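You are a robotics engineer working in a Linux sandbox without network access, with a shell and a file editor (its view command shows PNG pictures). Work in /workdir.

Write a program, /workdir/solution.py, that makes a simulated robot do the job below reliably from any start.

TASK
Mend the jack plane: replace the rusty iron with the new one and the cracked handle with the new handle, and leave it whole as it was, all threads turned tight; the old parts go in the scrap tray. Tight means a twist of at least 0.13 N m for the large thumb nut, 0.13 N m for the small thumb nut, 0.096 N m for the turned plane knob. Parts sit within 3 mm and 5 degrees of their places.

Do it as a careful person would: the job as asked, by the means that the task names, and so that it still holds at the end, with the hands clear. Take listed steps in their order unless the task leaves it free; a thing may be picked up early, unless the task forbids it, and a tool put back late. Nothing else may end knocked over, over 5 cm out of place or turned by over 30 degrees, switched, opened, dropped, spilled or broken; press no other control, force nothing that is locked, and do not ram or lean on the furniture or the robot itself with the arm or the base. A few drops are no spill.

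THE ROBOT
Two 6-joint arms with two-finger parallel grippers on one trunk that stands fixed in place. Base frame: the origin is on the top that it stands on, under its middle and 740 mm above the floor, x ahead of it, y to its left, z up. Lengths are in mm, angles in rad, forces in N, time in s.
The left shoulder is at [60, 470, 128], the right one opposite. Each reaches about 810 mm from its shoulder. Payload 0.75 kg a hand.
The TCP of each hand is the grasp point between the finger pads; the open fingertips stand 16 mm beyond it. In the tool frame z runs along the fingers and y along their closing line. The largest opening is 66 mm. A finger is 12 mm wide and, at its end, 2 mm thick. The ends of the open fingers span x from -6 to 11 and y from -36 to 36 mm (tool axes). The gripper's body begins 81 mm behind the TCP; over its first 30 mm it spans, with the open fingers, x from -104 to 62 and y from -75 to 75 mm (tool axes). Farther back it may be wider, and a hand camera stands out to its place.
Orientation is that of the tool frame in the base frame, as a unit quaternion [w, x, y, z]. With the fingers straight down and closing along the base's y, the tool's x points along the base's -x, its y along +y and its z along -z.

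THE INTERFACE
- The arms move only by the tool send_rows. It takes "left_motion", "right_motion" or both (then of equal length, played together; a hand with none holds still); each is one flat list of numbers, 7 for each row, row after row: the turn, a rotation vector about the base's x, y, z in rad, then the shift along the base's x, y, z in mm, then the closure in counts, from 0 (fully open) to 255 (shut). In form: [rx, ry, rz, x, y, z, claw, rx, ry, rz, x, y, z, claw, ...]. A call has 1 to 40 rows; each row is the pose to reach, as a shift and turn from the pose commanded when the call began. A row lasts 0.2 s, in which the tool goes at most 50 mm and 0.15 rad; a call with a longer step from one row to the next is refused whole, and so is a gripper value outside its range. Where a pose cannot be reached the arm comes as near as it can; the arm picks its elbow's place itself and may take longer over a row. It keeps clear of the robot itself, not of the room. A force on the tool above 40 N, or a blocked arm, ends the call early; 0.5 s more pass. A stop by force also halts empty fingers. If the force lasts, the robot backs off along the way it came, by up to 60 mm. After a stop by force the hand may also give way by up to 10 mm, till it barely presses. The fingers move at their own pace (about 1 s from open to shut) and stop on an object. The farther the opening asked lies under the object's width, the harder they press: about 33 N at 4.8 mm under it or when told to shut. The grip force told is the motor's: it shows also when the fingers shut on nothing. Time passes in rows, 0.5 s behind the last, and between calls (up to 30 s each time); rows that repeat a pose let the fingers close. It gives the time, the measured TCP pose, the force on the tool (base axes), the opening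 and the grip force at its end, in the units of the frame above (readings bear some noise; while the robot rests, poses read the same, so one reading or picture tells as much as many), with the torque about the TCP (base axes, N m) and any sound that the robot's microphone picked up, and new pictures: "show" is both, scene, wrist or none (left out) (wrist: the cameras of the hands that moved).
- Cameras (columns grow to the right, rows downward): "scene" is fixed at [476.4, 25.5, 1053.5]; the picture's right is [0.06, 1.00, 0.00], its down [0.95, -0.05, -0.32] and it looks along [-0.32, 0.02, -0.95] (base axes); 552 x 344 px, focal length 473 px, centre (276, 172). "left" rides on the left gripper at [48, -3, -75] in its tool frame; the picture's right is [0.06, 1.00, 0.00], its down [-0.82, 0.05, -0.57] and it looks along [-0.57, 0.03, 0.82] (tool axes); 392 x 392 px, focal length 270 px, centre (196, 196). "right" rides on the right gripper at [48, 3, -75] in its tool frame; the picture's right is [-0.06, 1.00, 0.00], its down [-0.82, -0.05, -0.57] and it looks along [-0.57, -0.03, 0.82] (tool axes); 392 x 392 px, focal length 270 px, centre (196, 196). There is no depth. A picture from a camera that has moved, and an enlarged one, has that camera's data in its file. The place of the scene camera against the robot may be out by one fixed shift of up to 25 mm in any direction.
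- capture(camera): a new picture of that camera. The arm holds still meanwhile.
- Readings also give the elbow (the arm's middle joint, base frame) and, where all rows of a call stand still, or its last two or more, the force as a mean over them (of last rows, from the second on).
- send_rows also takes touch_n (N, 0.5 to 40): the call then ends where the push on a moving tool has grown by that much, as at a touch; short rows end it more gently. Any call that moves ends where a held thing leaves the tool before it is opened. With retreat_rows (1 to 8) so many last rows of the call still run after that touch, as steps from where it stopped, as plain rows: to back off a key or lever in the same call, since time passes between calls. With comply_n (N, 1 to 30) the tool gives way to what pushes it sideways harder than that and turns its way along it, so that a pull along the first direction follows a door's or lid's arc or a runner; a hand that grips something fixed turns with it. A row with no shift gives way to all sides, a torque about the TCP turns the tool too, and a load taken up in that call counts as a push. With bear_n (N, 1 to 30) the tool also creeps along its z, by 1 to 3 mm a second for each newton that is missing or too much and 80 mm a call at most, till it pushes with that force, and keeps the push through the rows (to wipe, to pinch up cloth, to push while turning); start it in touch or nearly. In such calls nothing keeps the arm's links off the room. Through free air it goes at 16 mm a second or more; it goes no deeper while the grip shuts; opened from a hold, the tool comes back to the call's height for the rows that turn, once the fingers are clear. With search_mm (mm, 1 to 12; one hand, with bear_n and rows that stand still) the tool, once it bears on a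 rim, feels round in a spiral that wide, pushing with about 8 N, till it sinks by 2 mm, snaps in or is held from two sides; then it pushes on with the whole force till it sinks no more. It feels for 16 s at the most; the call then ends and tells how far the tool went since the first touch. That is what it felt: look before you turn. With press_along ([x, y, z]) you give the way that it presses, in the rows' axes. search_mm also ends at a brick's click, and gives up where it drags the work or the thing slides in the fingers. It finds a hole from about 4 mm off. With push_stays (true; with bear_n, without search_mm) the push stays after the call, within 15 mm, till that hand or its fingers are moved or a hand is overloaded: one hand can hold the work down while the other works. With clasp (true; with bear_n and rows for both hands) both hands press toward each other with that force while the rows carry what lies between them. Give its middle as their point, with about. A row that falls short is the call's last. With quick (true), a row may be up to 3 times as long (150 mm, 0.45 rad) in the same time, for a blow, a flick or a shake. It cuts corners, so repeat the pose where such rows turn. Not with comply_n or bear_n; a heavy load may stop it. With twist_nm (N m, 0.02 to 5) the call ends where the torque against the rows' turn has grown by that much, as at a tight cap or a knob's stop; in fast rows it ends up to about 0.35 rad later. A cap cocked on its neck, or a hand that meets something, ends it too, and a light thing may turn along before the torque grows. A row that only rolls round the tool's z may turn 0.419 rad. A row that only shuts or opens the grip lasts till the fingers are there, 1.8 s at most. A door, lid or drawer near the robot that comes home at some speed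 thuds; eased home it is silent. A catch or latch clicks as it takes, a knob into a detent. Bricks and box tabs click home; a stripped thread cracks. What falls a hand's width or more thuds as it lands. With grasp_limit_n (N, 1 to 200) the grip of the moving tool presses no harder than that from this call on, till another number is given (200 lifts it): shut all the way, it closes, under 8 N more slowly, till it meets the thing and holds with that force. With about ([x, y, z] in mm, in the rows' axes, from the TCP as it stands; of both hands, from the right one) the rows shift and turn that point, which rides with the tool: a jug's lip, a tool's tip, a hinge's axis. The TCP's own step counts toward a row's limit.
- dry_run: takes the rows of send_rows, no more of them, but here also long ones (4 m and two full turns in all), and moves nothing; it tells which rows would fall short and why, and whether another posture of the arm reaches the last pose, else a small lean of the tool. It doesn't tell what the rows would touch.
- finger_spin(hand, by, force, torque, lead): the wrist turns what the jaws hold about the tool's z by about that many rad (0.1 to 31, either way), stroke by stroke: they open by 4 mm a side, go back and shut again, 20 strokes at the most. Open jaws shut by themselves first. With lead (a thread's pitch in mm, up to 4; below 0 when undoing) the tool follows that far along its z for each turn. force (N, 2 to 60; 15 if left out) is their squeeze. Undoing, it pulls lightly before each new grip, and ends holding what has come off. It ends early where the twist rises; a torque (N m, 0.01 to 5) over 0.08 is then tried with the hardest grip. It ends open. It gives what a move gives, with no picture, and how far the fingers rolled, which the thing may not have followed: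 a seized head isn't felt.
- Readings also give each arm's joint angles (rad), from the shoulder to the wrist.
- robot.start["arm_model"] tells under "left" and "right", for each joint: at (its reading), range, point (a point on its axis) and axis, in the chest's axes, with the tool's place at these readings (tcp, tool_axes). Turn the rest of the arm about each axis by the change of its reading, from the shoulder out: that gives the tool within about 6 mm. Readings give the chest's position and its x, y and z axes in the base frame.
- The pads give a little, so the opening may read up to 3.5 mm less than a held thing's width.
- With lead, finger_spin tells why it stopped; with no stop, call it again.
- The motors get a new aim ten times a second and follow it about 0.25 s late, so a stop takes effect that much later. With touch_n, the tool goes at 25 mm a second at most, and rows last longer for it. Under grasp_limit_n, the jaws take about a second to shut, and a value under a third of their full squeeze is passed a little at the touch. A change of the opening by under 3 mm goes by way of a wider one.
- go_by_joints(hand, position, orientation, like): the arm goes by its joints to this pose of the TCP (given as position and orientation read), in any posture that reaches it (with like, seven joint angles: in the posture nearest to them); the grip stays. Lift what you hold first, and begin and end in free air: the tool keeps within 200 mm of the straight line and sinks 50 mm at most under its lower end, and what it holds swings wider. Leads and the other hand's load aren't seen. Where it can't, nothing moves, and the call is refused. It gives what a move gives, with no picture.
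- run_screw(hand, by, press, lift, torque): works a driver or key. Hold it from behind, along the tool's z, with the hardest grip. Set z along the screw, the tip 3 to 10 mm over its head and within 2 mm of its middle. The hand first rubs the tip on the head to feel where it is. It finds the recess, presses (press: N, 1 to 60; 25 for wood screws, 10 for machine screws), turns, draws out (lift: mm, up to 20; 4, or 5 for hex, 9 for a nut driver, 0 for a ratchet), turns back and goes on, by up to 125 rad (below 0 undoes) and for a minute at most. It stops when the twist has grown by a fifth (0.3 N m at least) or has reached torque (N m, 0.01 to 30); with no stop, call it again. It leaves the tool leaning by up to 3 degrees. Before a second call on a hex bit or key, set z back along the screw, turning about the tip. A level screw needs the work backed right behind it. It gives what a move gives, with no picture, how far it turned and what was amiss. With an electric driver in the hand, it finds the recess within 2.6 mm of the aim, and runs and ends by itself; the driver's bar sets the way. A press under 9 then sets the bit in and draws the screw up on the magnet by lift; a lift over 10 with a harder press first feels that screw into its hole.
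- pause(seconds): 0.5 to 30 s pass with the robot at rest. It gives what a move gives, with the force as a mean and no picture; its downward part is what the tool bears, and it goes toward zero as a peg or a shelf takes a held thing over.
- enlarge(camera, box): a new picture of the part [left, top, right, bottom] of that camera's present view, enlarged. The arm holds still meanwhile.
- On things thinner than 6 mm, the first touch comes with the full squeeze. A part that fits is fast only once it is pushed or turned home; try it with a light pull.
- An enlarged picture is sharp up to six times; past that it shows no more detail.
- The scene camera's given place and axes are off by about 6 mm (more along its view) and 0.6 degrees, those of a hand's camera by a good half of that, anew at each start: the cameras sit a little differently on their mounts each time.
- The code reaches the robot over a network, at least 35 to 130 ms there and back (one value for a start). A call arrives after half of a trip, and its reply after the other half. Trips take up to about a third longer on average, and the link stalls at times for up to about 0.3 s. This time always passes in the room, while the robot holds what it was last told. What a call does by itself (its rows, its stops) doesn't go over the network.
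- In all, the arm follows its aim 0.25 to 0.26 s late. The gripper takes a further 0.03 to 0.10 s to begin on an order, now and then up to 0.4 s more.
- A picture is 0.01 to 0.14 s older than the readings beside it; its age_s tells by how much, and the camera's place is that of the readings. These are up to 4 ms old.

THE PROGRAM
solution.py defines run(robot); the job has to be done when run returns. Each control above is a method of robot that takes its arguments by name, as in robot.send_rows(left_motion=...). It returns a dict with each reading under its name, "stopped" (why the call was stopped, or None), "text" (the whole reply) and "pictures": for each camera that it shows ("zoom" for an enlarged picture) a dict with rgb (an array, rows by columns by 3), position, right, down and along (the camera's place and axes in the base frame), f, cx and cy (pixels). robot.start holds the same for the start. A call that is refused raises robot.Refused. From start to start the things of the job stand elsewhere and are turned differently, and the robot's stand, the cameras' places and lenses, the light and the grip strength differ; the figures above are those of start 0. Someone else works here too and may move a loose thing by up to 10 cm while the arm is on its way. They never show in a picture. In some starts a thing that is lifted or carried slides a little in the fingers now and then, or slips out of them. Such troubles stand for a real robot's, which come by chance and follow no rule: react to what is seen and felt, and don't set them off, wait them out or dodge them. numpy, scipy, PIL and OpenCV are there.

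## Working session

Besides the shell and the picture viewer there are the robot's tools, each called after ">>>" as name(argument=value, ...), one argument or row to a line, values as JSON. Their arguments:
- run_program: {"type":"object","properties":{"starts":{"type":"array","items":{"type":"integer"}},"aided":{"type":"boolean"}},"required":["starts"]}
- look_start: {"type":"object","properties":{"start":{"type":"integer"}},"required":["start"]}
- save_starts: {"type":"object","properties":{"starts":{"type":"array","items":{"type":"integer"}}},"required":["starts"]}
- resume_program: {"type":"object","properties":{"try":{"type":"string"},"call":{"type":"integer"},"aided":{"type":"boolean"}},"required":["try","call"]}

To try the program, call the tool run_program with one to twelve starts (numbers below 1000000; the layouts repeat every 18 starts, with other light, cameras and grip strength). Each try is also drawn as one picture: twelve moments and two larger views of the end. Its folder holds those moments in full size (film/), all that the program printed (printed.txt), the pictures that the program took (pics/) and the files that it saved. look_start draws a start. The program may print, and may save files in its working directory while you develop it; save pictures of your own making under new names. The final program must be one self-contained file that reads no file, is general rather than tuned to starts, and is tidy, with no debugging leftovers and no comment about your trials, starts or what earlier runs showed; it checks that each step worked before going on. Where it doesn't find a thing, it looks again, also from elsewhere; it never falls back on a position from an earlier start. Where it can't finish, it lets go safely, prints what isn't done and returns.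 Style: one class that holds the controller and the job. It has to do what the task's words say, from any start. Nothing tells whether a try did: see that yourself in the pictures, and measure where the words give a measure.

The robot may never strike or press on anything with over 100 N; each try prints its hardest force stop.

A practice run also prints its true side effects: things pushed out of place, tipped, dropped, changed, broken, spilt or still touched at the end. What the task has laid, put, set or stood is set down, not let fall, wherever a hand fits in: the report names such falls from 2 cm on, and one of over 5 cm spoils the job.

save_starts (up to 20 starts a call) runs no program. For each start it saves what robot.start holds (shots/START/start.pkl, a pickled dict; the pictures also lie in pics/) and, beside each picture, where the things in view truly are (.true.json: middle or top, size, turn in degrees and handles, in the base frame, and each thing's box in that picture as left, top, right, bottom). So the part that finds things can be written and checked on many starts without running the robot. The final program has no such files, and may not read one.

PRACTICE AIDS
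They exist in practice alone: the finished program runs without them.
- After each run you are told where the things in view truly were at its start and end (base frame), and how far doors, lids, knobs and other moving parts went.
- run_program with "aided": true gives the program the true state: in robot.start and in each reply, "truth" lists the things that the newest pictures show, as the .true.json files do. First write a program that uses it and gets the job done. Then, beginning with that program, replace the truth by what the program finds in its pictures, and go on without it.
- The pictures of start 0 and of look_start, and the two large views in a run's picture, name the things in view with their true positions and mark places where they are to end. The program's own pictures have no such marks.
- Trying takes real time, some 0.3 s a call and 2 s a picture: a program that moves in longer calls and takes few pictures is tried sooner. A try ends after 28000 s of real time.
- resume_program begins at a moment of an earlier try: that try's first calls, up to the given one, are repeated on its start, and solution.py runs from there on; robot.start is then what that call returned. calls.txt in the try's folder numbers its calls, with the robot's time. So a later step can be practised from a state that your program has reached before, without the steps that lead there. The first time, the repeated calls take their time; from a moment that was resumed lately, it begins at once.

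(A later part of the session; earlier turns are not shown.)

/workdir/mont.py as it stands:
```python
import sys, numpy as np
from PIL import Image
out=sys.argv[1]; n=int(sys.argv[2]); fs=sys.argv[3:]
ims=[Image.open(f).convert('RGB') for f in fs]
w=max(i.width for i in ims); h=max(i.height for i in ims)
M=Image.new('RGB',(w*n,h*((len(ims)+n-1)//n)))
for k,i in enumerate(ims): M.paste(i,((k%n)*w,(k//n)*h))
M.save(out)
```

>>> run_program(
  starts=[0],
)

```text
start 0: the program ran to its end; ended at 78 s after 84 calls; force stops 0; side effects: none; picture: runs/005_start0/film.png
truly, at the start (base frame, mm): jack plane middle [164.0, -20.0, 54.0], turned 113.0 degrees; new iron middle [243.0, 322.0, 14.0], turned 75.0 degrees; lever cap middle [173.0, -41.0, 26.0], turned 113.0 degrees; new handle middle [53.0, 199.0, 47.0], turned -3.0 degrees; turned plane knob middle [212.0, -130.0, 32.0], turned 113.0 degrees; large thumb nut middle [171.0, -35.0, 50.0], turned 113.0 degrees; small thumb nut middle [126.0, 70.0, 107.0], turned 113.0 degrees; rusty iron middle [171.0, -35.0, 16.0], turned 113.0 degrees; cracked handle middle [126.0, 70.0, 53.0], turned 113.0 degrees; scrap top [210.0, -280.0, 4.0], turned 90.0 degrees; scrap tray middle [210.0, -280.0, 14.0], turned 90.0 degrees; iron rest middle [214.0, 330.0, 6.0], turned 75.0 degrees
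truly, at the end (base frame, mm): jack plane middle [164.0, -20.0, 54.0], turned 113.0 degrees; new iron middle [243.0, 322.0, 14.0], turned 75.0 degrees; lever cap middle [173.0, -41.0, 26.0], turned 113.0 degrees; new handle middle [53.0, 199.0, 47.0], turned -3.0 degrees; turned plane knob middle [212.0, -130.0, 32.0], turned 113.0 degrees; large thumb nut middle [171.0, -35.0, 50.0], turned 113.0 degrees; small thumb nut middle [126.0, 70.0, 107.0], turned 113.0 degrees; rusty iron middle [171.0, -35.0, 16.0], turned 113.0 degrees; cracked handle middle [126.0, 70.0, 53.0], turned 113.0 degrees; scrap top [210.0, -280.0, 4.0], turned 90.0 degrees; scrap tray middle [210.0, -280.0, 14.0], turned 90.0 degrees; iron rest middle [214.0, 330.0, 6.0], turned 75.0 degrees
5, 1.1] [0.09, 0.04, 0.02] None
2 -1 t 57.4 pos [188.9, 0.6, 142.4] err [-1.1  0.6 -3.6] [ 1.37 -0.42 -0.16] F [0.4, -2.9, 0.9] [0.12, -0.01, 0.0] None
2 1 t 58.2 pos [188.9, 0.7, 142.3] err [-1.1  0.7 -4.7] [ 1.37 -0.42 -0.16] F [0.0, 0.0, 0.6] [0.0, 0.03, -0.01] None
2 1 t 59.0 pos [188.9, 0.8, 142.3] err [-1.1  0.8 -5.7] [ 1.4  -0.53 -0.16] F [-1.3, 2.6, -1.2] [-0.09, -0.04, -0.02] None
2 1 t 59.8 pos [188.9, 1.7, 142.5] err [-1.1  1.7 -6.5] [ 1.6  -0.38 -0.16] F [-1.2, 3.4, -0.3] [-0.11, -0.02, -0.04] None
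2 1 t 60.6 pos [189.1, 1.0, 144.1] err [-0.9  1.  -5.9] [ 1.48 -0.4  -0.16] F [-0.7, 3.8, -1.5] [-0.13, -0.06, 0.0] None
pause t 64.2 pos [189.2, 0.7, 144.7] err [-0.8  0.7 -5.3] [ 1.48 -0.4  -0.16] F [-0.4, 2.8, -0.8] [-0.09, -0.02, 0.01] None
yaw-60 t 67.2 pos [198.6, -0.7, 177.4] err [-1.4 -0.7 -2.6] [0.31 0.08 0.25] F [-1.8, 4.9, -1.2] [-0.1, -0.03, 0.03] None
yaw-30 t 68.7 pos [200.3, -0.2, 177.9] err [ 0.3 -0.2 -2.1] [ 0.49 -0.37 -0.27] F [-0.7, 0.9, 0.7] [-0.04, 0.01, 0.03] None
yaw0 t 70.3 pos [200.6, 1.1, 177.5] err [ 0.6  1.1 -2.5] [ 0.8  -0.46 -0.34] F [0.1, -0.5, 0.8] [0.09, 0.08, -0.02] None
yaw60 t 72.7 pos [200.5, 1.3, 179.6] err [ 0.5  1.3 -0.4] [ 1.47 -0.48 -0.41] F [-1.7, 3.7, -0.3] [0.06, 0.02, 0.04] None
yaw113 t 74.5 pos [199.0, 0.4, 179.8] err [-1.   0.4 -0.2] [  1.56   0.48 -11.72] F [-0.9, 2.1, -0.3] [-0.01, 0.03, 0.0] None
yaw150 t 75.3 pos [199.8, 0.5, 179.6] err [-0.2  0.5 -0.4] [  1.2    1.27 -48.55] F [-0.4, 0.0, 0.6] [0.11, 0.04, -0.01] None
yaw203 t 76.1 pos [200.3, 0.9, 179.6] err [ 0.3  0.9 -0.4] [   0.56    1.85 -101.39] F [-0.4, -0.8, 0.3] [0.09, 0.0, 0.01] None
joints t 78.3 pos [251.0, 94.1, 233.3] err [  1.   -5.9 -16.7] [1.83 1.03 0.23] F [1.9, -4.1, 1.3] [-0.07, -0.04, -0.02] None
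time: 78.3
left_position: [251.0, 94.1, 233.3]
left_orientation: [-0.009, -0.002, 1.0, 0.016]
left_contact_force: [1.9, -4.1, 1.3]
left_torque: [-0.07, -0.04, -0.02]
left_gripper_width: 65.9
left_grasp_force: 0.1
left_joint angles: [1.1, 0.243, 0.0, 1.234, 0.002, 1.7, 1.103]
left_elbow: [120.7, 352.7, 407.5]
right_position: [367.0, -268.7, 258.9]
right_orientation: [-0.003, -0.001, 1.0, -0.004]
right_contact_force: [0.3, 0.3, 0.8]
right_torque: [0.0, -0.01, -0.02]
right_gripper_width: 66.1
right_grasp_force: 0.0
right_joint angles: [0.583, 0.037, 0.0, 1.424, -0.003, 1.691, 0.579]
right_elbow: [117.9, -429.3, 423.4]
chest position: [-0.1, 0.0, 128.0]
chest axes: [[1.0, 0.0, 0.0], [0.0, 1.0, 0.0], [0.0, 0.0, 1.0]]
every row is in reach
```

```bash
cd /workdir; d=$(ls -d runs/*|tail -1); ls $d; cut -c1-150 $d/printed.txt | head -120
```

```text
calls.txt
film
film.png
log.pkl
pics
printed.txt
solution.py
a t 3.0 pos [198.3, 100.6, 251.5] err [-1.7  0.6  1.5] [ 0.46 -0.46  0.  ] F [-0.9, 2.8, -3.4] [-0.1, -0.01, -0.02] None
time: 3.0
left_position: [198.3, 100.6, 251.5]
left_orientation: [0.004, 0.0, 1.0, 0.004]
left_contact_force: [-0.9, 2.8, -3.4]
left_torque: [-0.1, -0.01, -0.02]
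left_gripper_width: 65.9
left_grasp_force: 0.0
left_joint angles: [1.216, 0.127, 0.0, 1.332, -0.007, 1.688, 1.215]
left_elbow: [94.6, 378.7, 417.4]
right_position: [367.4, -269.0, 259.0]
right_orientation: [-0.004, 0.0, 1.0, -0.004]
right_contact_force: [0.4, -0.2, 0.1]
right_torque: [0.02, 0.07, -0.02]
right_gripper_width: 66.1
right_grasp_force: 0.0
right_joint angles: [0.581, 0.038, 0.0, 1.421, -0.003, 1.693, 0.579]
right_elbow: [117.9, -429.3, 423.4]
left joints allow a turn about the tool's z of: [4.189, -1.745]
chest position: [-0.1, 0.0, 128.0]
chest axes: [[1.0, 0.0, 0.0], [0.0, 1.0, 0.0], [0.0, 0.0, 1.0]]
b t 4.6 pos [189.3, 5.1, 150.6] err [-0.7  5.1  0.6] [ 1.37 -0.42 -0.16] F [-1.1, 4.6, -0.9] [0.13, 0.04, -0.04] None
0 1 t 5.3 pos [189.1, 4.5, 150.6] err [-1.9  4.5  0.6] [ 1.26 -0.45 -0.16] F [-1.8, 6.1, -0.5] [0.03, 0.02, -0.01] None
0 1 t 6.2 pos [189.2, 4.2, 150.3] err [-2.8  4.2  0.3] [ 1.15 -0.47 -0.16] F [-1.1, 2.9, -0.5] [0.09, 0.05, 0.03] None
0 1 t 6.9 pos [189.5, 3.6, 149.2] err [-3.5  3.6 -0.8] [ 1.26 -0.45 -0.16] F [-1.4, 4.7, -0.8] [0.09, 0.06, 0.0] None
0 1 t 7.7 pos [190.5, 3.0, 149.0] err [-3.5  3.  -1. ] [ 1.15 -0.47 -0.04] F [-1.4, 5.0, -1.4] [0.03, 0.0, 0.01] None
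0 1 t 8.5 pos [191.0, 2.7, 149.3] err [-4.   2.7 -0.7] [ 1.12 -0.36 -0.04] F [-1.3, 4.6, -0.8] [-0.04, 0.02, 0.03] None
0 1 t 9.2 pos [193.0, 2.6, 149.5] err [-3.   2.6 -0.5] [ 1.01 -0.38 -0.04] F [-0.7, 5.4, -1.7] [-0.04, -0.01, 0.0] None
0 1 t 10.0 pos [193.5, 2.4, 149.5] err [-3.5  2.4 -0.5] [ 0.92 -0.51 -0.04] F [-2.7, 5.0, -0.8] [-0.01, 0.02, -0.02] None
0 1 t 10.8 pos [194.9, 1.6, 149.5] err [-3.1  1.6 -0.5] [ 0.92 -0.51 -0.04] F [-2.3, 3.8, -0.4] [-0.07, 0.03, 0.02] None
0 -1 t 11.6 pos [195.2, 1.4, 149.7] err [-1.8  1.4 -0.3] [ 0.92 -0.51 -0.04] F [-0.9, 5.2, -2.1] [-0.08, 0.0, 0.02] None
0 -1 t 12.4 pos [195.2, 1.3, 149.7] err [-0.8  1.3 -0.3] [ 0.92 -0.51 -0.04] F [-0.5, 2.5, -0.2] [-0.02, 0.05, 0.0] None
0 -1 t 13.1 pos [194.8, 1.2, 149.7] err [-0.2  1.2 -0.3] [ 0.92 -0.51 -0.16] F [-0.4, 3.8, 0.0] [-0.08, 0.02, -0.04] None
0 -1 t 13.9 pos [193.5, 0.7, 149.9] err [-0.5  0.7 -0.1] [ 0.92 -0.51 -0.16] F [-0.9, 2.4, -0.6] [-0.06, 0.02, -0.02] None
0 -1 t 14.7 pos [193.2, 0.6, 149.8] err [ 0.2  0.6 -0.2] [ 0.92 -0.51 -0.16] F [-0.6, 2.2, -0.9] [-0.1, -0.05, 0.0] None
0 -1 t 15.5 pos [192.1, 0.1, 149.7] err [ 0.1  0.1 -0.3] [ 0.92 -0.51 -0.16] F [-1.2, -0.9, 0.7] [0.02, -0.01, -0.02] None
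0 -1 t 16.2 pos [190.9, 0.9, 148.4] err [-0.1  0.9 -1.6] [ 1.15 -0.47 -0.04] F [0.4, -1.6, 0.8] [0.04, 0.04, -0.02] None
0 -1 t 17.0 pos [189.8, 0.6, 148.3] err [-0.2  0.6 -1.7] [ 1.15 -0.47 -0.04] F [0.7, -2.5, 1.6] [0.02, 0.01, -0.03] None
0 -1 t 17.8 pos [189.7, 0.6, 148.2] err [ 0.7  0.6 -1.8] [ 1.15 -0.47 -0.16] F [0.0, -1.1, 0.1] [0.06, 0.04, 0.01] None
0 -1 t 18.6 pos [187.6, 0.4, 147.5] err [-0.4  0.4 -2.5] [ 1.26 -0.45 -0.04] F [1.6, -0.9, 1.1] [0.07, 0.01, -0.04] None
0 -1 t 19.3 pos [186.3, 0.7, 146.9] err [-0.7  0.7 -3.1] [ 1.37 -0.42 -0.04] F [0.3, -2.3, 1.5] [0.09, 0.02, -0.02] None
0 -1 t 20.1 pos [185.6, 1.4, 145.1] err [-0.4  1.4 -4.9] [ 1.6  -0.38 -0.04] F [1.2, -2.0, 1.0] [0.09, 0.02, 0.0] None
0 1 t 20.9 pos [185.6, 1.2, 144.9] err [-1.4  1.2 -5.1] [ 1.57 -0.26 -0.04] F [1.1, -2.2, -0.7] [0.12, 0.01, 0.02] None
0 1 t 21.7 pos [185.7, 1.2, 144.9] err [-2.3  1.2 -5.1] [ 1.57 -0.26 -0.04] F [-0.8, -0.1, 0.5] [0.0, 0.02, -0.01] None
0 1 t 22.5 pos [186.6, 1.5, 145.0] err [-2.4  1.5 -5. ] [ 1.57 -0.26 -0.04] F [-0.5, 0.6, -0.1] [0.03, 0.02, 0.02] None
0 1 t 23.2 pos [187.1, 1.5, 145.0] err [-2.9  1.5 -5. ] [ 1.57 -0.26 -0.04] F [-2.6, 3.0, -1.4] [0.01, 0.03, 0.02] None
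1 1 t 24.0 pos [187.2, 1.4, 145.1] err [-2.8  0.4 -4.9] [ 1.57 -0.26 -0.04] F [0.6, -0.1, 0.9] [0.07, 0.06, 0.03] None
1 1 t 24.8 pos [187.5, 1.5, 145.0] err [-2.5 -0.5 -5. ] [ 1.57 -0.26 -0.04] F [-0.1, -2.4, 1.6] [0.08, 0.06, 0.01] None
1 1 t 25.6 pos [187.9, 3.0, 143.2] err [-2.1  0.  -6.8] [ 1.82 -0.33 -0.04] F [0.9, -3.1, 1.9] [0.12, 0.03, 0.01] None
1 1 t 26.4 pos [188.4, 3.7, 141.9] err [-1.6 -0.3 -8.1] [ 1.93 -0.31 -0.04] F [1.0, -3.1, 1.1] [0.11, 0.05, 0.03] None
1 1 t 27.1 pos [187.9, 4.8, 139.4] err [ -2.1  -0.2 -10.6] [ 2.25 -0.13 -0.04] F [1.2, -5.2, 0.6] [0.11, 0.04, 0.0] None
1 1 t 27.9 pos [188.2, 4.9, 139.3] err [ -1.8  -1.1 -10.7] [ 2.25 -0.13 -0.04] F [1.2, -4.4, 1.2] [0.08, 0.03, 0.02] None
1 1 t 28.7 pos [187.8, 6.4, 136.9] err [ -2.2  -0.6 -13.1] [ 2.47 -0.08 -0.04] F [1.5, -4.7, 1.8] [0.07, 0.05, 0.0] None
1 1 t 29.5 pos [188.3, 7.6, 134.9] err [ -1.7  -0.4 -15.1] [ 2.7  -0.04 -0.04] F [1.2, -5.3, 0.6] [0.09, 0.06, 0.07] None
1 -1 t 30.2 pos [188.4, 7.7, 135.0] err [ -1.6   0.7 -15. ] [ 2.7  -0.04 -0.04] F [0.7, -2.3, -0.8] [-0.04, 0.0, 0.01] None
1 -1 t 31.0 pos [188.4, 7.6, 135.2] err [ -1.6   1.6 -14.8] [ 2.58 -0.06 -0.04] F [-0.3, 0.9, -1.0] [-0.01, 0.03, 0.02] None
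1 -1 t 31.8 pos [188.5, 6.6, 137.2] err [ -1.5   1.6 -12.8] [ 2.49 -0.19 -0.04] F [-0.4, 1.5, -1.6] [-0.1, 0.0, 0.0] None
1 -1 t 32.6 pos [188.9, 5.9, 138.3] err [ -1.1   1.9 -11.7] [ 2.25 -0.13 -0.04] F [-0.4, 1.2, -1.5] [-0.09, -0.04, 0.02] None
1 -1 t 33.4 pos [189.2, 4.9, 140.2] err [-0.8  1.9 -9.8] [ 1.93 -0.31 -0.04] F [-1.2, 2.7, -1.3] [-0.13, -0.05, 0.0] None
1 -1 t 34.1 pos [189.1, 4.8, 140.9] err [-0.9  2.8 -9.1] [ 1.93 -0.31 -0.04] F [-1.0, 1.5, -1.0] [-0.13, -0.06, -0.03] None
1 -1 t 34.9 pos [189.5, 3.5, 142.3] err [-0.5  2.5 -7.7] [ 1.71 -0.35 -0.04] F [-0.7, 3.3, -1.7] [-0.08, -0.01, 0.01] None
1 -1 t 35.7 pos [189.7, 2.7, 144.6] err [-0.3  2.7 -5.4] [ 1.48 -0.4  -0.04] F [-2.1, 4.3, -1.4] [-0.11, -0.06, 0.0] None
1 -1 t 36.5 pos [189.8, 2.0, 146.5] err [-0.2  3.  -3.5] [ 1.26 -0.45 -0.04] F [-0.4, 5.2, -0.3] [-0.08, -0.04, 0.0] None
1 -1 t 37.2 pos [190.0, 0.5, 149.0] err [ 0.   2.5 -1. ] [ 0.95 -0.63 -0.04] F [-1.8, 4.6, -1.5] [-0.11, 0.0, 0.0] None
1 -1 t 38.0 pos [189.5, -1.3, 150.3] err [-0.5  1.7  0.3] [ 0.95 -0.63 -0.16] F [-0.8, 4.8, -1.7] [-0.09, -0.02, -0.03] None
1 -1 t 38.8 pos [189.5, -1.4, 150.4] err [-0.5  2.6  0.4] [ 0.95 -0.63 -0.16] F [-2.1, 4.8, -1.8] [-0.13, -0.05, 0.0] None
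1 1 t 39.6 pos [189.5, -1.5, 150.4] err [-0.5  1.5  0.4] [ 0.95 -0.63 -0.16] F [-1.1, 4.6, -0.8] [-0.05, -0.03, 0.01] None
1 1 t 40.3 pos [189.5, -1.5, 150.3] err [-0.5  0.5  0.3] [ 0.95 -0.63 -0.16] F [0.3, 1.6, -0.1] [0.01, 0.01, 0.01] None
1 1 t 41.1 pos [189.5, -1.5, 150.2] err [-0.5 -0.5  0.2] [ 0.95 -0.63 -0.16] F [-0.1, 0.1, 0.9] [-0.03, -0.01, 0.03] None
1 1 t 41.9 pos [189.2, -0.3, 148.3] err [-0.8 -0.3 -1.7] [ 1.15 -0.47 -0.16] F [0.8, -2.1, 2.0] [0.1, 0.0, -0.01] None
2 1 t 42.7 pos [189.1, 0.1, 147.7] err [-0.9  0.1 -3.3] [ 1.26 -0.45 -0.16] F [0.4, -2.0, 1.1] [0.07, 0.03, -0.01] None
2 1 t 43.5 pos [189.1, 0.3, 147.4] err [-0.9  0.3 -4.6] [ 1.37 -0.42 -0.16] F [-0.3, -1.7, -0.2] [-0.1, 0.01, 0.0] None
2 1 t 44.2 pos [189.0, 0.5, 147.4] err [-1.   0.5 -5.6] [ 1.48 -0.4  -0.16] F [-0.5, 2.9, -2.4] [-0.08, -0.01, 0.03] None
2 1 t 45.0 pos [189.0, 0.8, 148.0] err [-1.   0.8 -6. ] [ 1.6  -0.38 -0.16] F [-1.6, 3.5, -2.2] [-0.12, -0.04, 0.0] None
2 1 t 45.8 pos [189.1, 0.9, 148.2] err [-0.9  0.9 -6.8] [ 1.6  -0.38 -0.16] F [-0.2, 1.8, -1.3] [-0.07, -0.05, 0.01] None
2 1 t 46.6 pos [189.0, 1.1, 148.3] err [-1.   1.1 -7.7] [ 1.6  -0.38 -0.16] F [-0.1, -0.1, -0.8] [-0.1, -0.03, -0.01] None
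2 1 t 47.3 pos [188.8, 1.5, 149.3] err [-1.2  1.5 -7.7] [ 1.71 -0.35 -0.16] F [-0.6, 3.3, -2.6] [-0.13, 0.02, -0.01] None
2 1 t 48.1 pos [189.0, 1.1, 150.8] err [-1.   1.1 -7.2] [ 1.71 -0.35 -0.04] F [-0.7, 3.5, -2.2] [-0.14, -0.03, -0.02] None
2 -1 t 48.9 pos [189.0, 1.0, 151.0] err [-1.  1. -6.] [ 1.6  -0.38 -0.04] F [0.9, 1.1, 0.1] [-0.01, -0.01, 0.04] None
2 -1 t 49.7 pos [189.1, 0.9, 150.9] err [-0.9  0.9 -5.1] [ 1.6  -0.38 -0.04] F [1.0, -2.3, 1.1] [0.15, 0.0, -0.01] None
2 -1 t 50.5 pos [189.0, 1.3, 148.9] err [-1.   1.3 -6.1] [ 1.71 -0.35 -0.16] F [0.9, -2.6, 1.1] [0.12, 0.07, 0.01] None
2 -1 t 51.2 pos [189.1, 1.0, 148.7] err [-0.9  1.  -5.3] [ 1.6  -0.38 -0.16] F [0.0, -2.3, 1.2] [0.11, 0.05, 0.01] None
2 -1 t 52.0 pos [189.1, 0.9, 148.4] err [-0.9  0.9 -4.6] [ 1.48 -0.4  -0.16] F [0.3, -3.4, 1.3] [0.1, -0.01, -0.03] None
2 -1 t 52.8 pos [189.0, 0.9, 148.3] err [-1.   0.9 -3.7] [ 1.48 -0.4  -0.16] F [1.0, -2.4, 1.5] [0.09, 0.04, -0.04] None
2 -1 t 53.6 pos [189.0, 1.4, 146.0] err [-1.   1.4 -5. ] [ 1.6  -0.38 -0.16] F [1.4, -3.3, 2.0] [0.1, 0.02, -0.03] None
2 -1 t 54.3 pos [189.0, 1.5, 145.8] err [-1.   1.5 -4.2] [ 1.6  -0.38 -0.16] F [0.1, -0.6, 0.5] [0.06, 0.03, 0.02] None
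2 -1 t 55.1 pos [189.1, 1.1, 145.5] err [-0.9  1.1 -3.5] [ 1.51 -0.51 -0.16] F [0.4, -1.6, 1.2] [0.09, 0.01, 0.02] None
2 -1 t 55.9 pos [189.1, 0.8, 145.3] err [-0.9  0.8 -2.7] [ 1.51 -0.51 -0.16] F [0.0, -1.9, 1.7] [0.12, 0.05, 0.01] None
2 -1 t 56.7 pos [189.1, 0.8, 143.7] err [-0.9  0.8 -3.3] [ 1.51 -0.51 -0.16] F [0.5, -1.5, 1.1] [0.09, 0.04, 0.02] None
2 -1 t 57.4 pos [188.9, 0.6, 142.4] err [-1.1  0.6 -3.6] [ 1.37 -0.42 -0.16] F [0.4, -2.9, 0.9] [0.12, -0.01, 0.0] None
2 1 t 58.2 pos [188.9, 0.7, 142.3] err [-1.1  0.7 -4.7] [ 1.37 -0.42 -0.16] F [0.0, 0.0, 0.6] [0.0, 0.03, -0.01] None
2 1 t 59.0 pos [188.9, 0.8, 142.3] err [-1.1  0.8 -5.7] [ 1.4  -0.53 -0.16] F [-1.3, 2.6, -1.2] [-0.09, -0.04, -0.02] None
2 1 t 59.8 pos [188.9, 1.7, 142.5] err [-1.1  1.7 -6.5] [ 1.6  -0.38 -0.16] F [-1.2, 3.4, -0.3] [-0.11, -0.02, -0.04] None
2 1 t 60.6 pos [189.1, 1.0, 144.1] err [-0.9  1.  -5.9] [ 1.48 -0.4  -0.16] F [-0.7, 3.8, -1.5] [-0.13, -0.06, 0.0] None
pause t 64.2 pos [189.2, 0.7, 144.7] err [-0.8  0.7 -5.3] [ 1.48 -0.4  -0.16] F [-0.4, 2.8, -0.8] [-0.09, -0.02, 0.01] None
yaw-60 t 67.2 pos [198.6, -0.7, 177.4] err [-1.4 -0.7 -2.6] [0.31 0.08 0.25] F [-1.8, 4.9, -1.2] [-0.1, -0.03, 0.03] None
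yaw-30 t 68.7 pos [200.3, -0.2, 177.9] err [ 0.3 -0.2 -2.1] [ 0.49 -0.37 -0.27] F [-0.7, 0.9, 0.7] [-0.04, 0.01, 0.03] None
yaw0 t 70.3 pos [200.6, 1.1, 177.5] err [ 0.6  1.1 -2.5] [ 0.8  -0.46 -0.34] F [0.1, -0.5, 0.8] [0.09, 0.08, -0.02] None
yaw60 t 72.7 pos [200.5, 1.3, 179.6] err [ 0.5  1.3 -0.4] [ 1.47 -0.48 -0.41] F [-1.7, 3.7, -0.3] [0.06, 0.02, 0.04] None
yaw113 t 74.5 pos [199.0, 0.4, 179.8] err [-1.   0.4 -0.2] [  1.56   0.48 -11.72] F [-0.9, 2.1, -0.3] [-0.01, 0.03, 0.0] None
yaw150 t 75.3 pos [199.8, 0.5, 179.6] err [-0.2  0.5 -0.4] [  1.2    1.27 -48.55] F [-0.4, 0.0, 0.6] [0.11, 0.04, -0.01] None
yaw203 t 76.1 pos [200.3, 0.9, 179.6] err [ 0.3  0.9 -0.4] [   0.56    1.85 -101.39] F [-0.4, -0.8, 0.3] [0.09, 0.0, 0.01] None
joints t 78.3 pos [251.0, 94.1, 233.3] err [  1.   -5.9 -16.7] [1.83 1.03 0.23] F [1.9, -4.1, 1.3] [-0.07, -0.04, -0.02] None
time: 78.3
left_position: [251.0, 94.1, 233.3]
left_orientation: [-0.009, -0.002, 1.0, 0.016]
left_contact_force: [1.9, -4.1, 1.3]
left_torque: [-0.07, -0.04, -0.02]
left_gripper_width: 65.9
left_grasp_force: 0.1
left_joint angles: [1.1, 0.243, 0.0, 1.234, 0.002, 1.7, 1.103]
left_elbow: [120.7, 352.7, 407.5]
right_position: [367.0, -268.7, 258.9]
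right_orientation: [-0.003, -0.001, 1.0, -0.004]
right_contact_force: [0.3, 0.3, 0.8]
right_torque: [0.0, -0.01, -0.02]
right_gripper_width: 66.1
right_grasp_force: 0.0
right_joint angles: [0.583, 0.037, 0.0, 1.424, -0.003, 1.691, 0.579]
right_elbow: [117.9, -429.3, 423.4]
```

```bash
cd /workdir; cat > kin.py <<'E'
import numpy as np
from scipy.spatial.transform import Rotation as Rot
def RQ(q): return Rot.from_quat([q[1],q[2],q[3],q[0]]).as_matrix()
IDX=[0,1,3,4,5,6]
def mk(model,chest=np.array([0,0,128.])):
    at=np.array(model['at'])[IDX]; P=np.array(model['point'])[IDX]+chest; A=np.array(model['axis'])[IDX]; A/=np.linalg.norm(A,axis=1)[:,None]
    p0=np.array(model['tcp'])+chest; R0=Rot.from_matrix(np.array(model['tool_axes']).T).as_matrix()
    def fk(q):
        R=np.eye(3); t=np.zeros(3); ax=[];pt=[]
        for i in range(6):
            ax.append(R@A[i]); pt.append(R@P[i]+t)
            Ri=Rot.from_rotvec(A[i]*(q[i]-at[i])).as_matrix()
            t=t+R@(P[i]-Ri@P[i]); R=R@Ri
        p=R@p0+t
        J=np.array([np.r_[np.cross(a,p-c),a] for a,c in zip(ax,pt)]).T
        return p,R@R0,J
    def ik(p,R,q):
        q=np.array(q,float)
        for _ in range(20):
            p1,R1,J=fk(q); e=np.r_[p-p1,Rot.from_matrix(R@R1.T).as_rotvec()]
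            q+=np.linalg.solve(J,e)
        return q
    return fk,ik
E
cat > /tmp/a.py <<'E'
import sys; sys.path.insert(0,'/workdir')
import pickle
from kin import *
np.set_printoptions(suppress=True,linewidth=200,precision=1)
L=pickle.load(open('runs/005_start0/log.pkl','rb')); s=pickle.load(open('shots/0/start.pkl','rb'))
fk,ik=mk(s['arm_model']['left'])
for k,(h,p,R,r) in enumerate(L):
    q=np.array(r['left_joint angles'])[IDX]
    pm,Rm=np.array(r['left_position']),RQ(r['left_orientation'])
    qm=ik(pm,Rm,q); qc=ik(p,R,q)
    if k==0:q0=qm
    if k<52 and k%2==0 or k>72: print(k,'fk',fk(q)[0]-pm,'q',(qm-q0)*1000,'err',(qm-qc)*1000, (q-qc)*1000)
E
python3 /tmp/a.py; python3 mont.py pics/m.png 4 $(ls runs/005_start0/pics/*left.png | sed -n 2,9p)
```

```text
0 fk [0.1 0.3 0.3] q [0. 0. 0. 0. 0. 0.] err [  8.7  -0.2  -4.7 -10.3   9.7   7.5] [ 7.  -0.8 -5.1 -7.8 10.9  6.8]
2 fk [-0.2 -0.3  0.1] q [  88.   336.3 -160.7   -2.9 -161.6  488.5] err [  6.8  -4.2   5.  -13.3  18.4   4.8] [  7.1  -4.    4.3 -12.8  18.2   3.6]
4 fk [-0.4 -0.1  0.2] q [  87.7  340.5 -162.8   -2.9 -163.6  488.2] err [ 10.4  -2.1   6.3 -13.3  15.    8.5] [ 11.   -2.2   5.7 -12.8  15.9   7.5]
6 fk [0.3 0.2 0.1] q [  84.3  344.  -168.9   -0.8 -162.9  486.7] err [ 11.   -0.8   3.8 -11.2  14.3  10.9] [ 11.   -1.4   4.3 -12.8  14.5  10.4]
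8 fk [-0.5 -0.2 -0.5] q [  80.3  344.5 -170.4   -2.6 -166.1  482.7] err [ 10.9  -2.5   5.9 -13.    9.7  10.9] [ 11.9   0.4   2.9 -12.8  13.1  10.4]
10 fk [ 0.1 -0.2 -0.1] q [  77.5  350.1 -180.2   -2.6 -161.9  479.9] err [  8.1   3.1  -3.9 -13.   13.9   8. ] [  7.9   3.4  -4.1 -12.8  13.1   8.4]
12 fk [-0.4 -0.3 -0.1] q [  78.4  350.4 -180.8   -2.6 -161.7  478.8] err [  5.    5.6  -8.1 -13.   15.5   3. ] [  6.    5.6  -7.7 -12.8  14.5   4.4]
14 fk [-0.2 -0.1 -0.2] q [  81.9  351.  -182.    -2.6 -161.   482.3] err [  4.6   8.4 -12.9 -13.   17.6   2.6] [  5.    7.8 -11.3 -12.8  15.9   2.5]
16 fk [-0.1 -0.1  0.3] q [  86.3  350.9 -177.2   -2.8 -161.7  488.8] err [  5.1  10.4 -11.6 -13.2  18.3   5.1] [  5.1  10.  -11.7 -12.8  18.2   3.6]
18 fk [-0.3  0.1 -0.1] q [  88.9  350.9 -176.4   -2.8 -162.4  489.3] err [  3.7  12.5 -14.2 -13.2  18.9   1.7] [  4.1  12.1 -13.2 -12.8  18.5   1.6]
20 fk [0.5 0.2 0. ] q [  95.6  350.5 -171.5   -2.9 -162.9  498.1] err [  6.5  14.2 -12.6 -13.3  19.7   6.5] [  5.2  14.1 -12.5 -12.8  19.8   4.7]
22 fk [ 0.1  0.2 -0.1] q [  96.   351.7 -166.7   -1.1 -164.8  498.4] err [  6.9  15.4  -7.9 -11.5  17.8   6.8] [  7.2  14.1  -5.5 -12.8  15.8   6.7]
24 fk [ 0.   0.1 -0.2] q [  93.9  351.5 -166.7   -1.1 -164.6  496.3] err [  8.7  13.2  -4.6 -11.5  16.7   8.7] [  9.1  12.1  -2.2 -12.8  14.5   8.6]
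26 fk [-0.  -0.1  0.3] q [  92.7  352.5 -168.7   -1.2 -163.6  495.2] err [ 10.1  16.9 -10.9 -11.6  19.4  10. ] [ 10.7  14.8  -8.6 -12.8  16.3   9.1]
28 fk [-0.1 -0.3  0.1] q [  91.4  350.8 -159.3   -3.4 -167.3  494.1] err [  9.9  22.7 -13.9 -13.8  20.4  10.1] [  9.8  22.4 -13.9 -12.8  19.    9.2]
30 fk [ 0.3  0.2 -0.2] q [  89.9  351.6 -147.8   -2.  -171.6  492.5] err [  9.4  31.  -14.4 -12.4  20.8   9.6] [  8.9  29.8 -12.  -12.8  18.6  10.4]
32 fk [ 0.   0.  -0.3] q [  89.3  349.6 -136.    -2.3 -177.4  492.1] err [ 10.   36.4 -14.6 -12.7  19.5  10.3] [ 10.   37.2 -14.9 -12.8  20.1   9.5]
34 fk [-0.4 -0.1  0.2] q [  87.5  349.2 -128.9   -2.6 -180.1  490.4] err [  8.2  36.   -7.5 -13.   16.7   8.6] [  9.   35.2  -6.9 -12.8  16.1   7.5]
36 fk [-0.3  0.2  0.1] q [  88.6  349.3 -136.6   -4.3 -176.7  491.5] err [  8.2  28.7  -3.2 -14.7  15.6   8.7] [  7.9  27.8  -2.  -12.8  15.6   6.4]
38 fk [-0.4 -0.1 -0. ] q [  87.9  347.5 -143.9   -3.7 -177.5  490.7] err [  6.4  19.4   1.6 -14.1  10.2   6.7] [  6.8  20.4   0.1 -12.8  12.    5.2]
40 fk [-0.4  0.1 -0.1] q [  88.   349.2 -153.9   -3.4 -173.3  490.6] err [  5.3  13.6   3.9 -13.8   9.7   5.5] [  5.7  12.8   5.4 -12.8   9.3   4.1]
42 fk [-0.2 -0.4 -0.1] q [  88.   347.7 -165.5   -2.9 -168.1  490.5] err [  4.2   4.4   4.7 -13.3  10.1   4.3] [  4.6   5.2   3.7 -12.8   9.5   3. ]
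44 fk [ 0.4 -0.   0.4] q [  91.   354.2 -188.9   -4.5 -157.3  491.4] err [  6.1   3.3  -6.3 -14.9  16.1   4.1] [  4.5   1.5  -4.7 -12.8  13.6   4. ]
46 fk [-0.5 -0.1 -0.1] q [  91.1  355.  -190.5   -4.5 -156.5  491.5] err [  6.2   4.   -7.8 -14.9  16.9   4.2] [  6.5   3.5  -6.7 -12.8  15.6   4. ]
48 fk [-0.5 -0.1  0.1] q [  91.1  355.  -189.9   -4.5 -157.1  491.5] err [  7.3  11.8 -19.8 -14.9  21.1   5.3] [  7.6  11.2 -19.3 -12.8  20.5   5. ]
50 fk [-0.6  0.2 -0.1] q [  90.4  353.9 -179.7   -2.9 -160.1  490.8] err [  7.2  14.7 -12.8 -13.3  17.3   5.2] [  8.1  15.3 -13.5 -12.8  19.7   5.6]
73 fk [ 0.1  0.3 -0. ] q [  90.   354.6 -168.8   -3.1 -167.8  490.6] err [  6.8  15.2  -4.9 -13.5  12.9   4.9] [  6.1  15.   -4.5 -12.8  13.9   5.6]
74 fk [-0.2  0.1 -0.3] q [  66.8  355.4 -281.3    9.6  -72.6 -974.8] err [ 3.2  5.6 -0.5 -0.1  0.6  7.6] [ 3.7  5.7  0.4 -0.2  0.4  7.7]
75 fk [-0.6  0.2 -0.5] q [  66.6  356.  -284.1    1.5  -70.  -460.9] err [ 3.   6.4 -3.4 -8.7  3.5 -2. ] [ 3.7  5.8 -0.7 -7.6  2.7  0.2]
76 fk [-0.6  0.1 -0.1] q [  66.5  354.9 -280.8   -1.3  -67.7   61.1] err [  2.9   5.3  -0.3 -11.7   6.1  -3.5] [  3.8   5.9  -0.9 -10.8   8.1  -2.4]
77 fk [ 0.1  0.4 -0.3] q [  68.1  363.6 -302.    -5.1  -45.  1108.3] err [  4.5  14.4 -22.  -15.3  29.8  -3.6] [  3.7  15.2 -22.4 -14.6  32.1  -2.6]
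78 fk [-0.5 -0.1 -0.4] q [  66.4  370.9 -314.8    7.1  -33.7 1835.1] err [   2.7   21.8  -35.    -2.4   41.5 -201.9] [   3.6   22.3  -34.6   -2.    41.4 -201.8]
79 fk [-0.2  0.1 -0.2] q [  62.6  372.4 -316.5   12.7  -32.3 1834.4] err [  -1.2   23.2  -36.6    3.6   42.5 -848.4] [  -0.5   22.2  -34.4    2.5   41.1 -847.6]
80 fk [ 0.3 -0.  -0.2] q [  61.4  371.4 -314.7   12.7  -33.  1836. ] err [   -2.5    21.9   -34.4     3.9    41.  -1771.9] [   -2.5    22.    -34.      2.8    40.3 -1772.7]
```

View /workdir/pics/m.png

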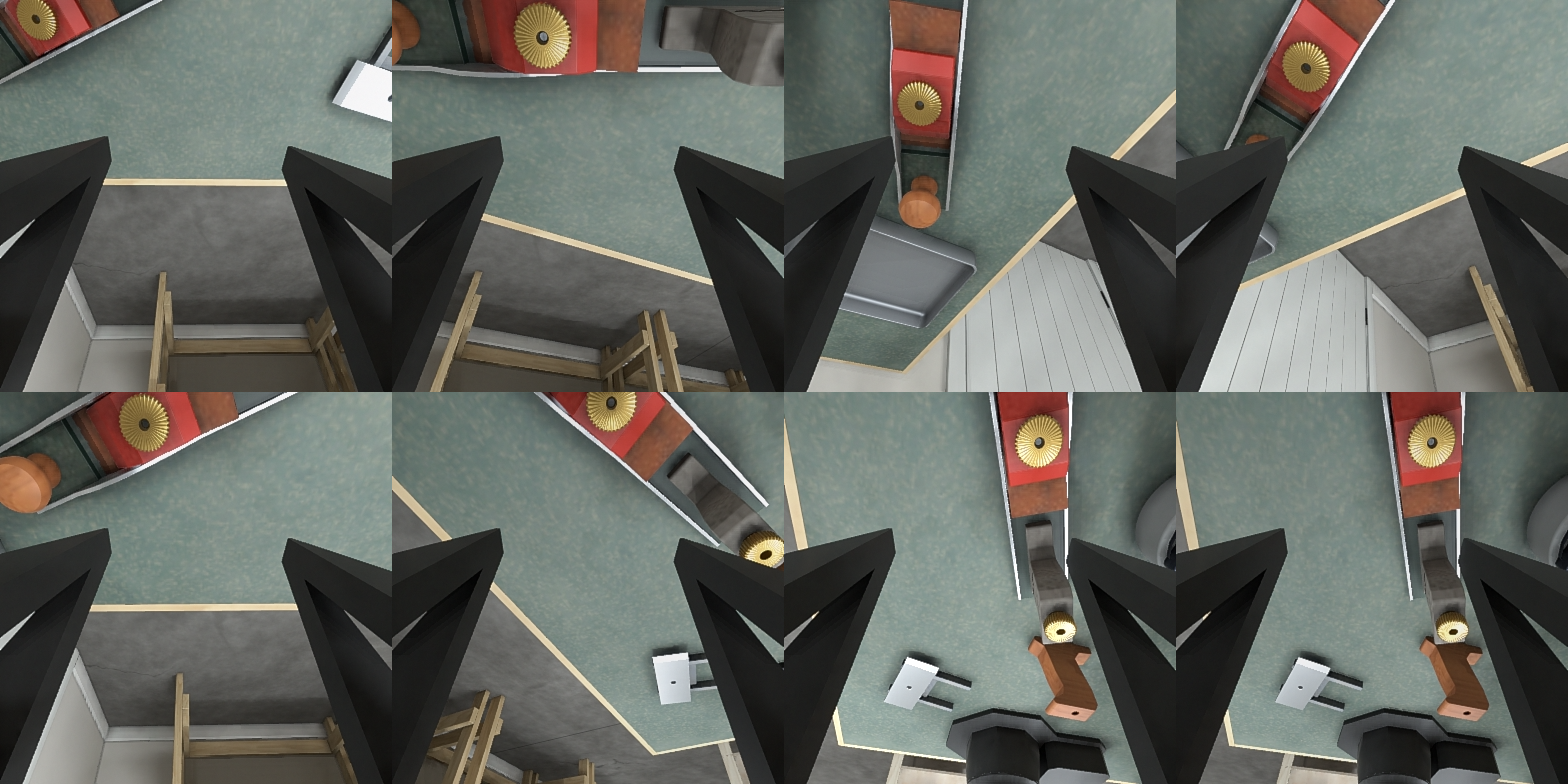

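```bash
cd /workdir; cat kin.py > solution.py; cat >> solution.py <<'E'
import pickle
def down(yaw,pitch=0):
    return Rot.from_euler('z',yaw,degrees=True).as_matrix()@Rot.from_euler('y',pitch,degrees=True).as_matrix()@np.diag([-1.,1,-1])
def run(robot):
    LOG=[]; H=('left','right')
    K={h:mk(robot.start['arm_model'][h]) for h in H}
    cmd={};qc={}
    for pi,(pl,pr) in enumerate((([300,330,220],[300,-330,220]),([250,130,200],[230,-250,180]),([200,0,200],[280,-400,160]))):
        for h,p in zip(H,(pl,pr)):
            q=Rot.from_matrix(down(0)).as_quat()
            r=robot.go_by_joints(hand=h,position=p,orientation=[q[3],q[0],q[1],q[2]])
            cmd[h]=(np.array(p,float),down(0)); qc[h]=K[h][1](*cmd[h],np.array(r[h+'_joint angles'])[IDX])
        LOG.append((pi,0,dict(qc),r))
        q0=dict(qc)
        for a in [10,20,25,30,35,40,42,44,46,40,30,20,15,10,5,0,-5,-10,-20,-30,-40,-42,-44,-46,-30,-15,0,15,'p',60,'p',-60,'p']:
            if a=='p':
                r=robot.pause(seconds=1.5); LOG.append((pi,'p',dict(qc),r)); continue
            kw={}
            for h in H:
                qc[h]=q0[h]+a*1e-3*np.array([1,1,1,1,1,1.])
                p,R,_=K[h][0](qc[h]); d=p-cmd[h][0]; w=Rot.from_matrix(R@cmd[h][1].T).as_rotvec()
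                n=1 if abs(a)<50 else 5
                kw[h+'_motion']=[float(x) for k in range(1,n+1) for x in (*(w*k/n),*(d*k/n),0)]
                cmd[h]=(p,R)
            r=robot.send_rows(**kw); LOG.append((pi,a,dict(qc),r))
    pickle.dump((robot.start['arm_model'],LOG),open('log.pkl','wb'))
E
```

```text
(no output)
```

>>> run_program(
  starts=[0,2],
)

```text
start 0: the program ran to its end; ended at 104 s after 105 calls; force stops 0; side effects: none; picture: runs/006_start0/film.png
truly, at the start (base frame, mm): jack plane middle [164.0, -20.0, 54.0], turned 113.0 degrees; new iron middle [243.0, 322.0, 14.0], turned 75.0 degrees; lever cap middle [173.0, -41.0, 26.0], turned 113.0 degrees; new handle middle [53.0, 199.0, 47.0], turned -3.0 degrees; turned plane knob middle [212.0, -130.0, 32.0], turned 113.0 degrees; large thumb nut middle [171.0, -35.0, 50.0], turned 113.0 degrees; small thumb nut middle [126.0, 70.0, 107.0], turned 113.0 degrees; rusty iron middle [171.0, -35.0, 16.0], turned 113.0 degrees; cracked handle middle [126.0, 70.0, 53.0], turned 113.0 degrees; scrap top [210.0, -280.0, 4.0], turned 90.0 degrees; scrap tray middle [210.0, -280.0, 14.0], turned 90.0 degrees; iron rest middle [214.0, 330.0, 6.0], turned 75.0 degrees
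truly, at the end (base frame, mm): jack plane middle [164.0, -20.0, 54.0], turned 113.0 degrees; new iron middle [243.0, 322.0, 14.0], turned 75.0 degrees; lever cap middle [173.0, -41.0, 26.0], turned 113.0 degrees; new handle middle [53.0, 199.0, 47.0], turned -3.0 degrees; turned plane knob middle [212.0, -130.0, 32.0], turned 113.0 degrees; large thumb nut middle [171.0, -35.0, 50.0], turned 113.0 degrees; small thumb nut middle [126.0, 70.0, 107.0], turned 113.0 degrees; rusty iron middle [171.0, -35.0, 16.0], turned 113.0 degrees; cracked handle middle [126.0, 70.0, 53.0], turned 113.0 degrees; scrap top [210.0, -280.0, 4.0], turned 90.0 degrees; scrap tray middle [210.0, -280.0, 14.0], turned 90.0 degrees; iron rest middle [214.0, 330.0, 6.0], turned 75.0 degrees; plane leaflet middle [-174.0, -66.0, 133.0], turned 87.0 degrees

start 2: the program ran to its end; ended at 105 s after 105 calls; force stops 0; side effects: none; picture: runs/006_start2/film.png
truly, at the start (base frame, mm): jack plane middle [161.0, 28.0, 54.0], turned 111.0 degrees; new iron middle [262.0, 318.0, 14.0], turned 107.0 degrees; lever cap middle [170.0, 7.0, 26.0], turned 111.0 degrees; new handle middle [33.0, 146.0, 47.0], turned -96.0 degrees; turned plane knob middle [205.0, -84.0, 32.0], turned 111.0 degrees; large thumb nut middle [167.0, 13.0, 50.0], turned 111.0 degrees; small thumb nut middle [125.0, 119.0, 107.0], turned 111.0 degrees; rusty iron middle [167.0, 13.0, 16.0], turned 111.0 degrees; cracked handle middle [125.0, 119.0, 53.0], turned 111.0 degrees; scrap top [160.0, -230.0, 4.0], turned 90.0 degrees; iron rest middle [233.0, 309.0, 6.0], turned 107.0 degrees; scrap tray middle [160.0, -230.0, 14.0], turned 90.0 degrees
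truly, at the end (base frame, mm): jack plane middle [161.0, 28.0, 54.0], turned 111.0 degrees; new iron middle [262.0, 318.0, 14.0], turned 107.0 degrees; new handle middle [33.0, 146.0, 47.0], turned -96.0 degrees; rusty iron middle [167.0, 13.0, 16.0], turned 111.0 degrees; scrap top [160.0, -230.0, 4.0], turned 90.0 degrees; scrap tray middle [160.0, -230.0, 14.0], turned 90.0 degrees; iron rest middle [233.0, 309.0, 6.0], turned 107.0 degrees
```

```bash
cd /workdir; cat > plot.py <<'E'
import numpy as np, cv2
COL=[(255,0,0),(0,150,0),(0,0,255),(200,0,200),(0,160,160),(0,0,0),(255,128,0),(120,120,120)]
def panel(series,title='',w=400,h=300,lines=True):
    im=np.full((h,w,3),255,np.uint8)
    X=np.concatenate([np.asarray(s[0],float) for s in series]);Y=np.concatenate([np.asarray(s[1],float) for s in series])
    x0,x1,y0,y1=X.min(),X.max()+1e-9,Y.min(),Y.max()+1e-9
    f=lambda x,y:(int(35+(x-x0)/(x1-x0)*(w-45)),int(h-20-(y-y0)/(y1-y0)*(h-40)))
    def ticks(a,b):
        s=10**np.floor(np.log10((b-a)/2.5)); s*=(1 if (b-a)/s<7 else 2 if (b-a)/s<14 else 5)
        return np.arange(np.ceil(a/s)*s,b,s)
    for t in ticks(x0,x1): cv2.line(im,f(t,y0),f(t,y1),(220,220,220)); cv2.putText(im,f'{t:.4g}',(f(t,y0)[0]-8,h-5),0,.35,(0,0,0))
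    for t in ticks(y0,y1): cv2.line(im,f(x0,t),f(x1,t),(220,220,220)); cv2.putText(im,f'{round(t,6):.4g}',(2,f(x0,t)[1]+3),0,.35,(0,0,0))
    for k,(x,y) in enumerate(series):
        p=[f(a,b) for a,b in zip(x,y)]
        if lines: cv2.polylines(im,[np.array(p)],False,COL[k%8],1,cv2.LINE_AA)
        for q in p: cv2.circle(im,q,2,COL[k%8],-1)
    cv2.putText(im,title,(40,12),0,.45,(0,0,0)); return im
def save(path,panels,n):
    panels=list(panels)+[np.full_like(panels[0],255)]*(-len(panels)%n)
    cv2.imwrite(path,np.vstack([np.hstack(panels[i:i+n]) for i in range(0,len(panels),n)])[...,::-1])
E
cat > /tmp/a.py <<'E'
import sys; sys.path.insert(0,'/workdir')
import pickle,glob
from kin import *; from plot import *
P=[]
for j in range(6):
  for d in sorted(glob.glob('runs/006*')):
    M,L=pickle.load(open(d+'/log.pkl','rb'))
    for h in ('left','right'):
        S=[]
        for pi in range(3):
            l=[x for x in L if x[0]==pi]; q0=l[0][2][h][j]
            S.append(([(x[2][h][j]-q0)*1e3 for x in l],[(x[2][h][j]-x[3][h+'_joint angles'][IDX[j]])*1e3 for x in l]))
        P.append(panel(S,f'{d[-6:]} {h} j{j} cmd-meas',h=200))
save('pics/m.png',P,4)
E
python3 /tmp/a.py
```

```text
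(no output)
```

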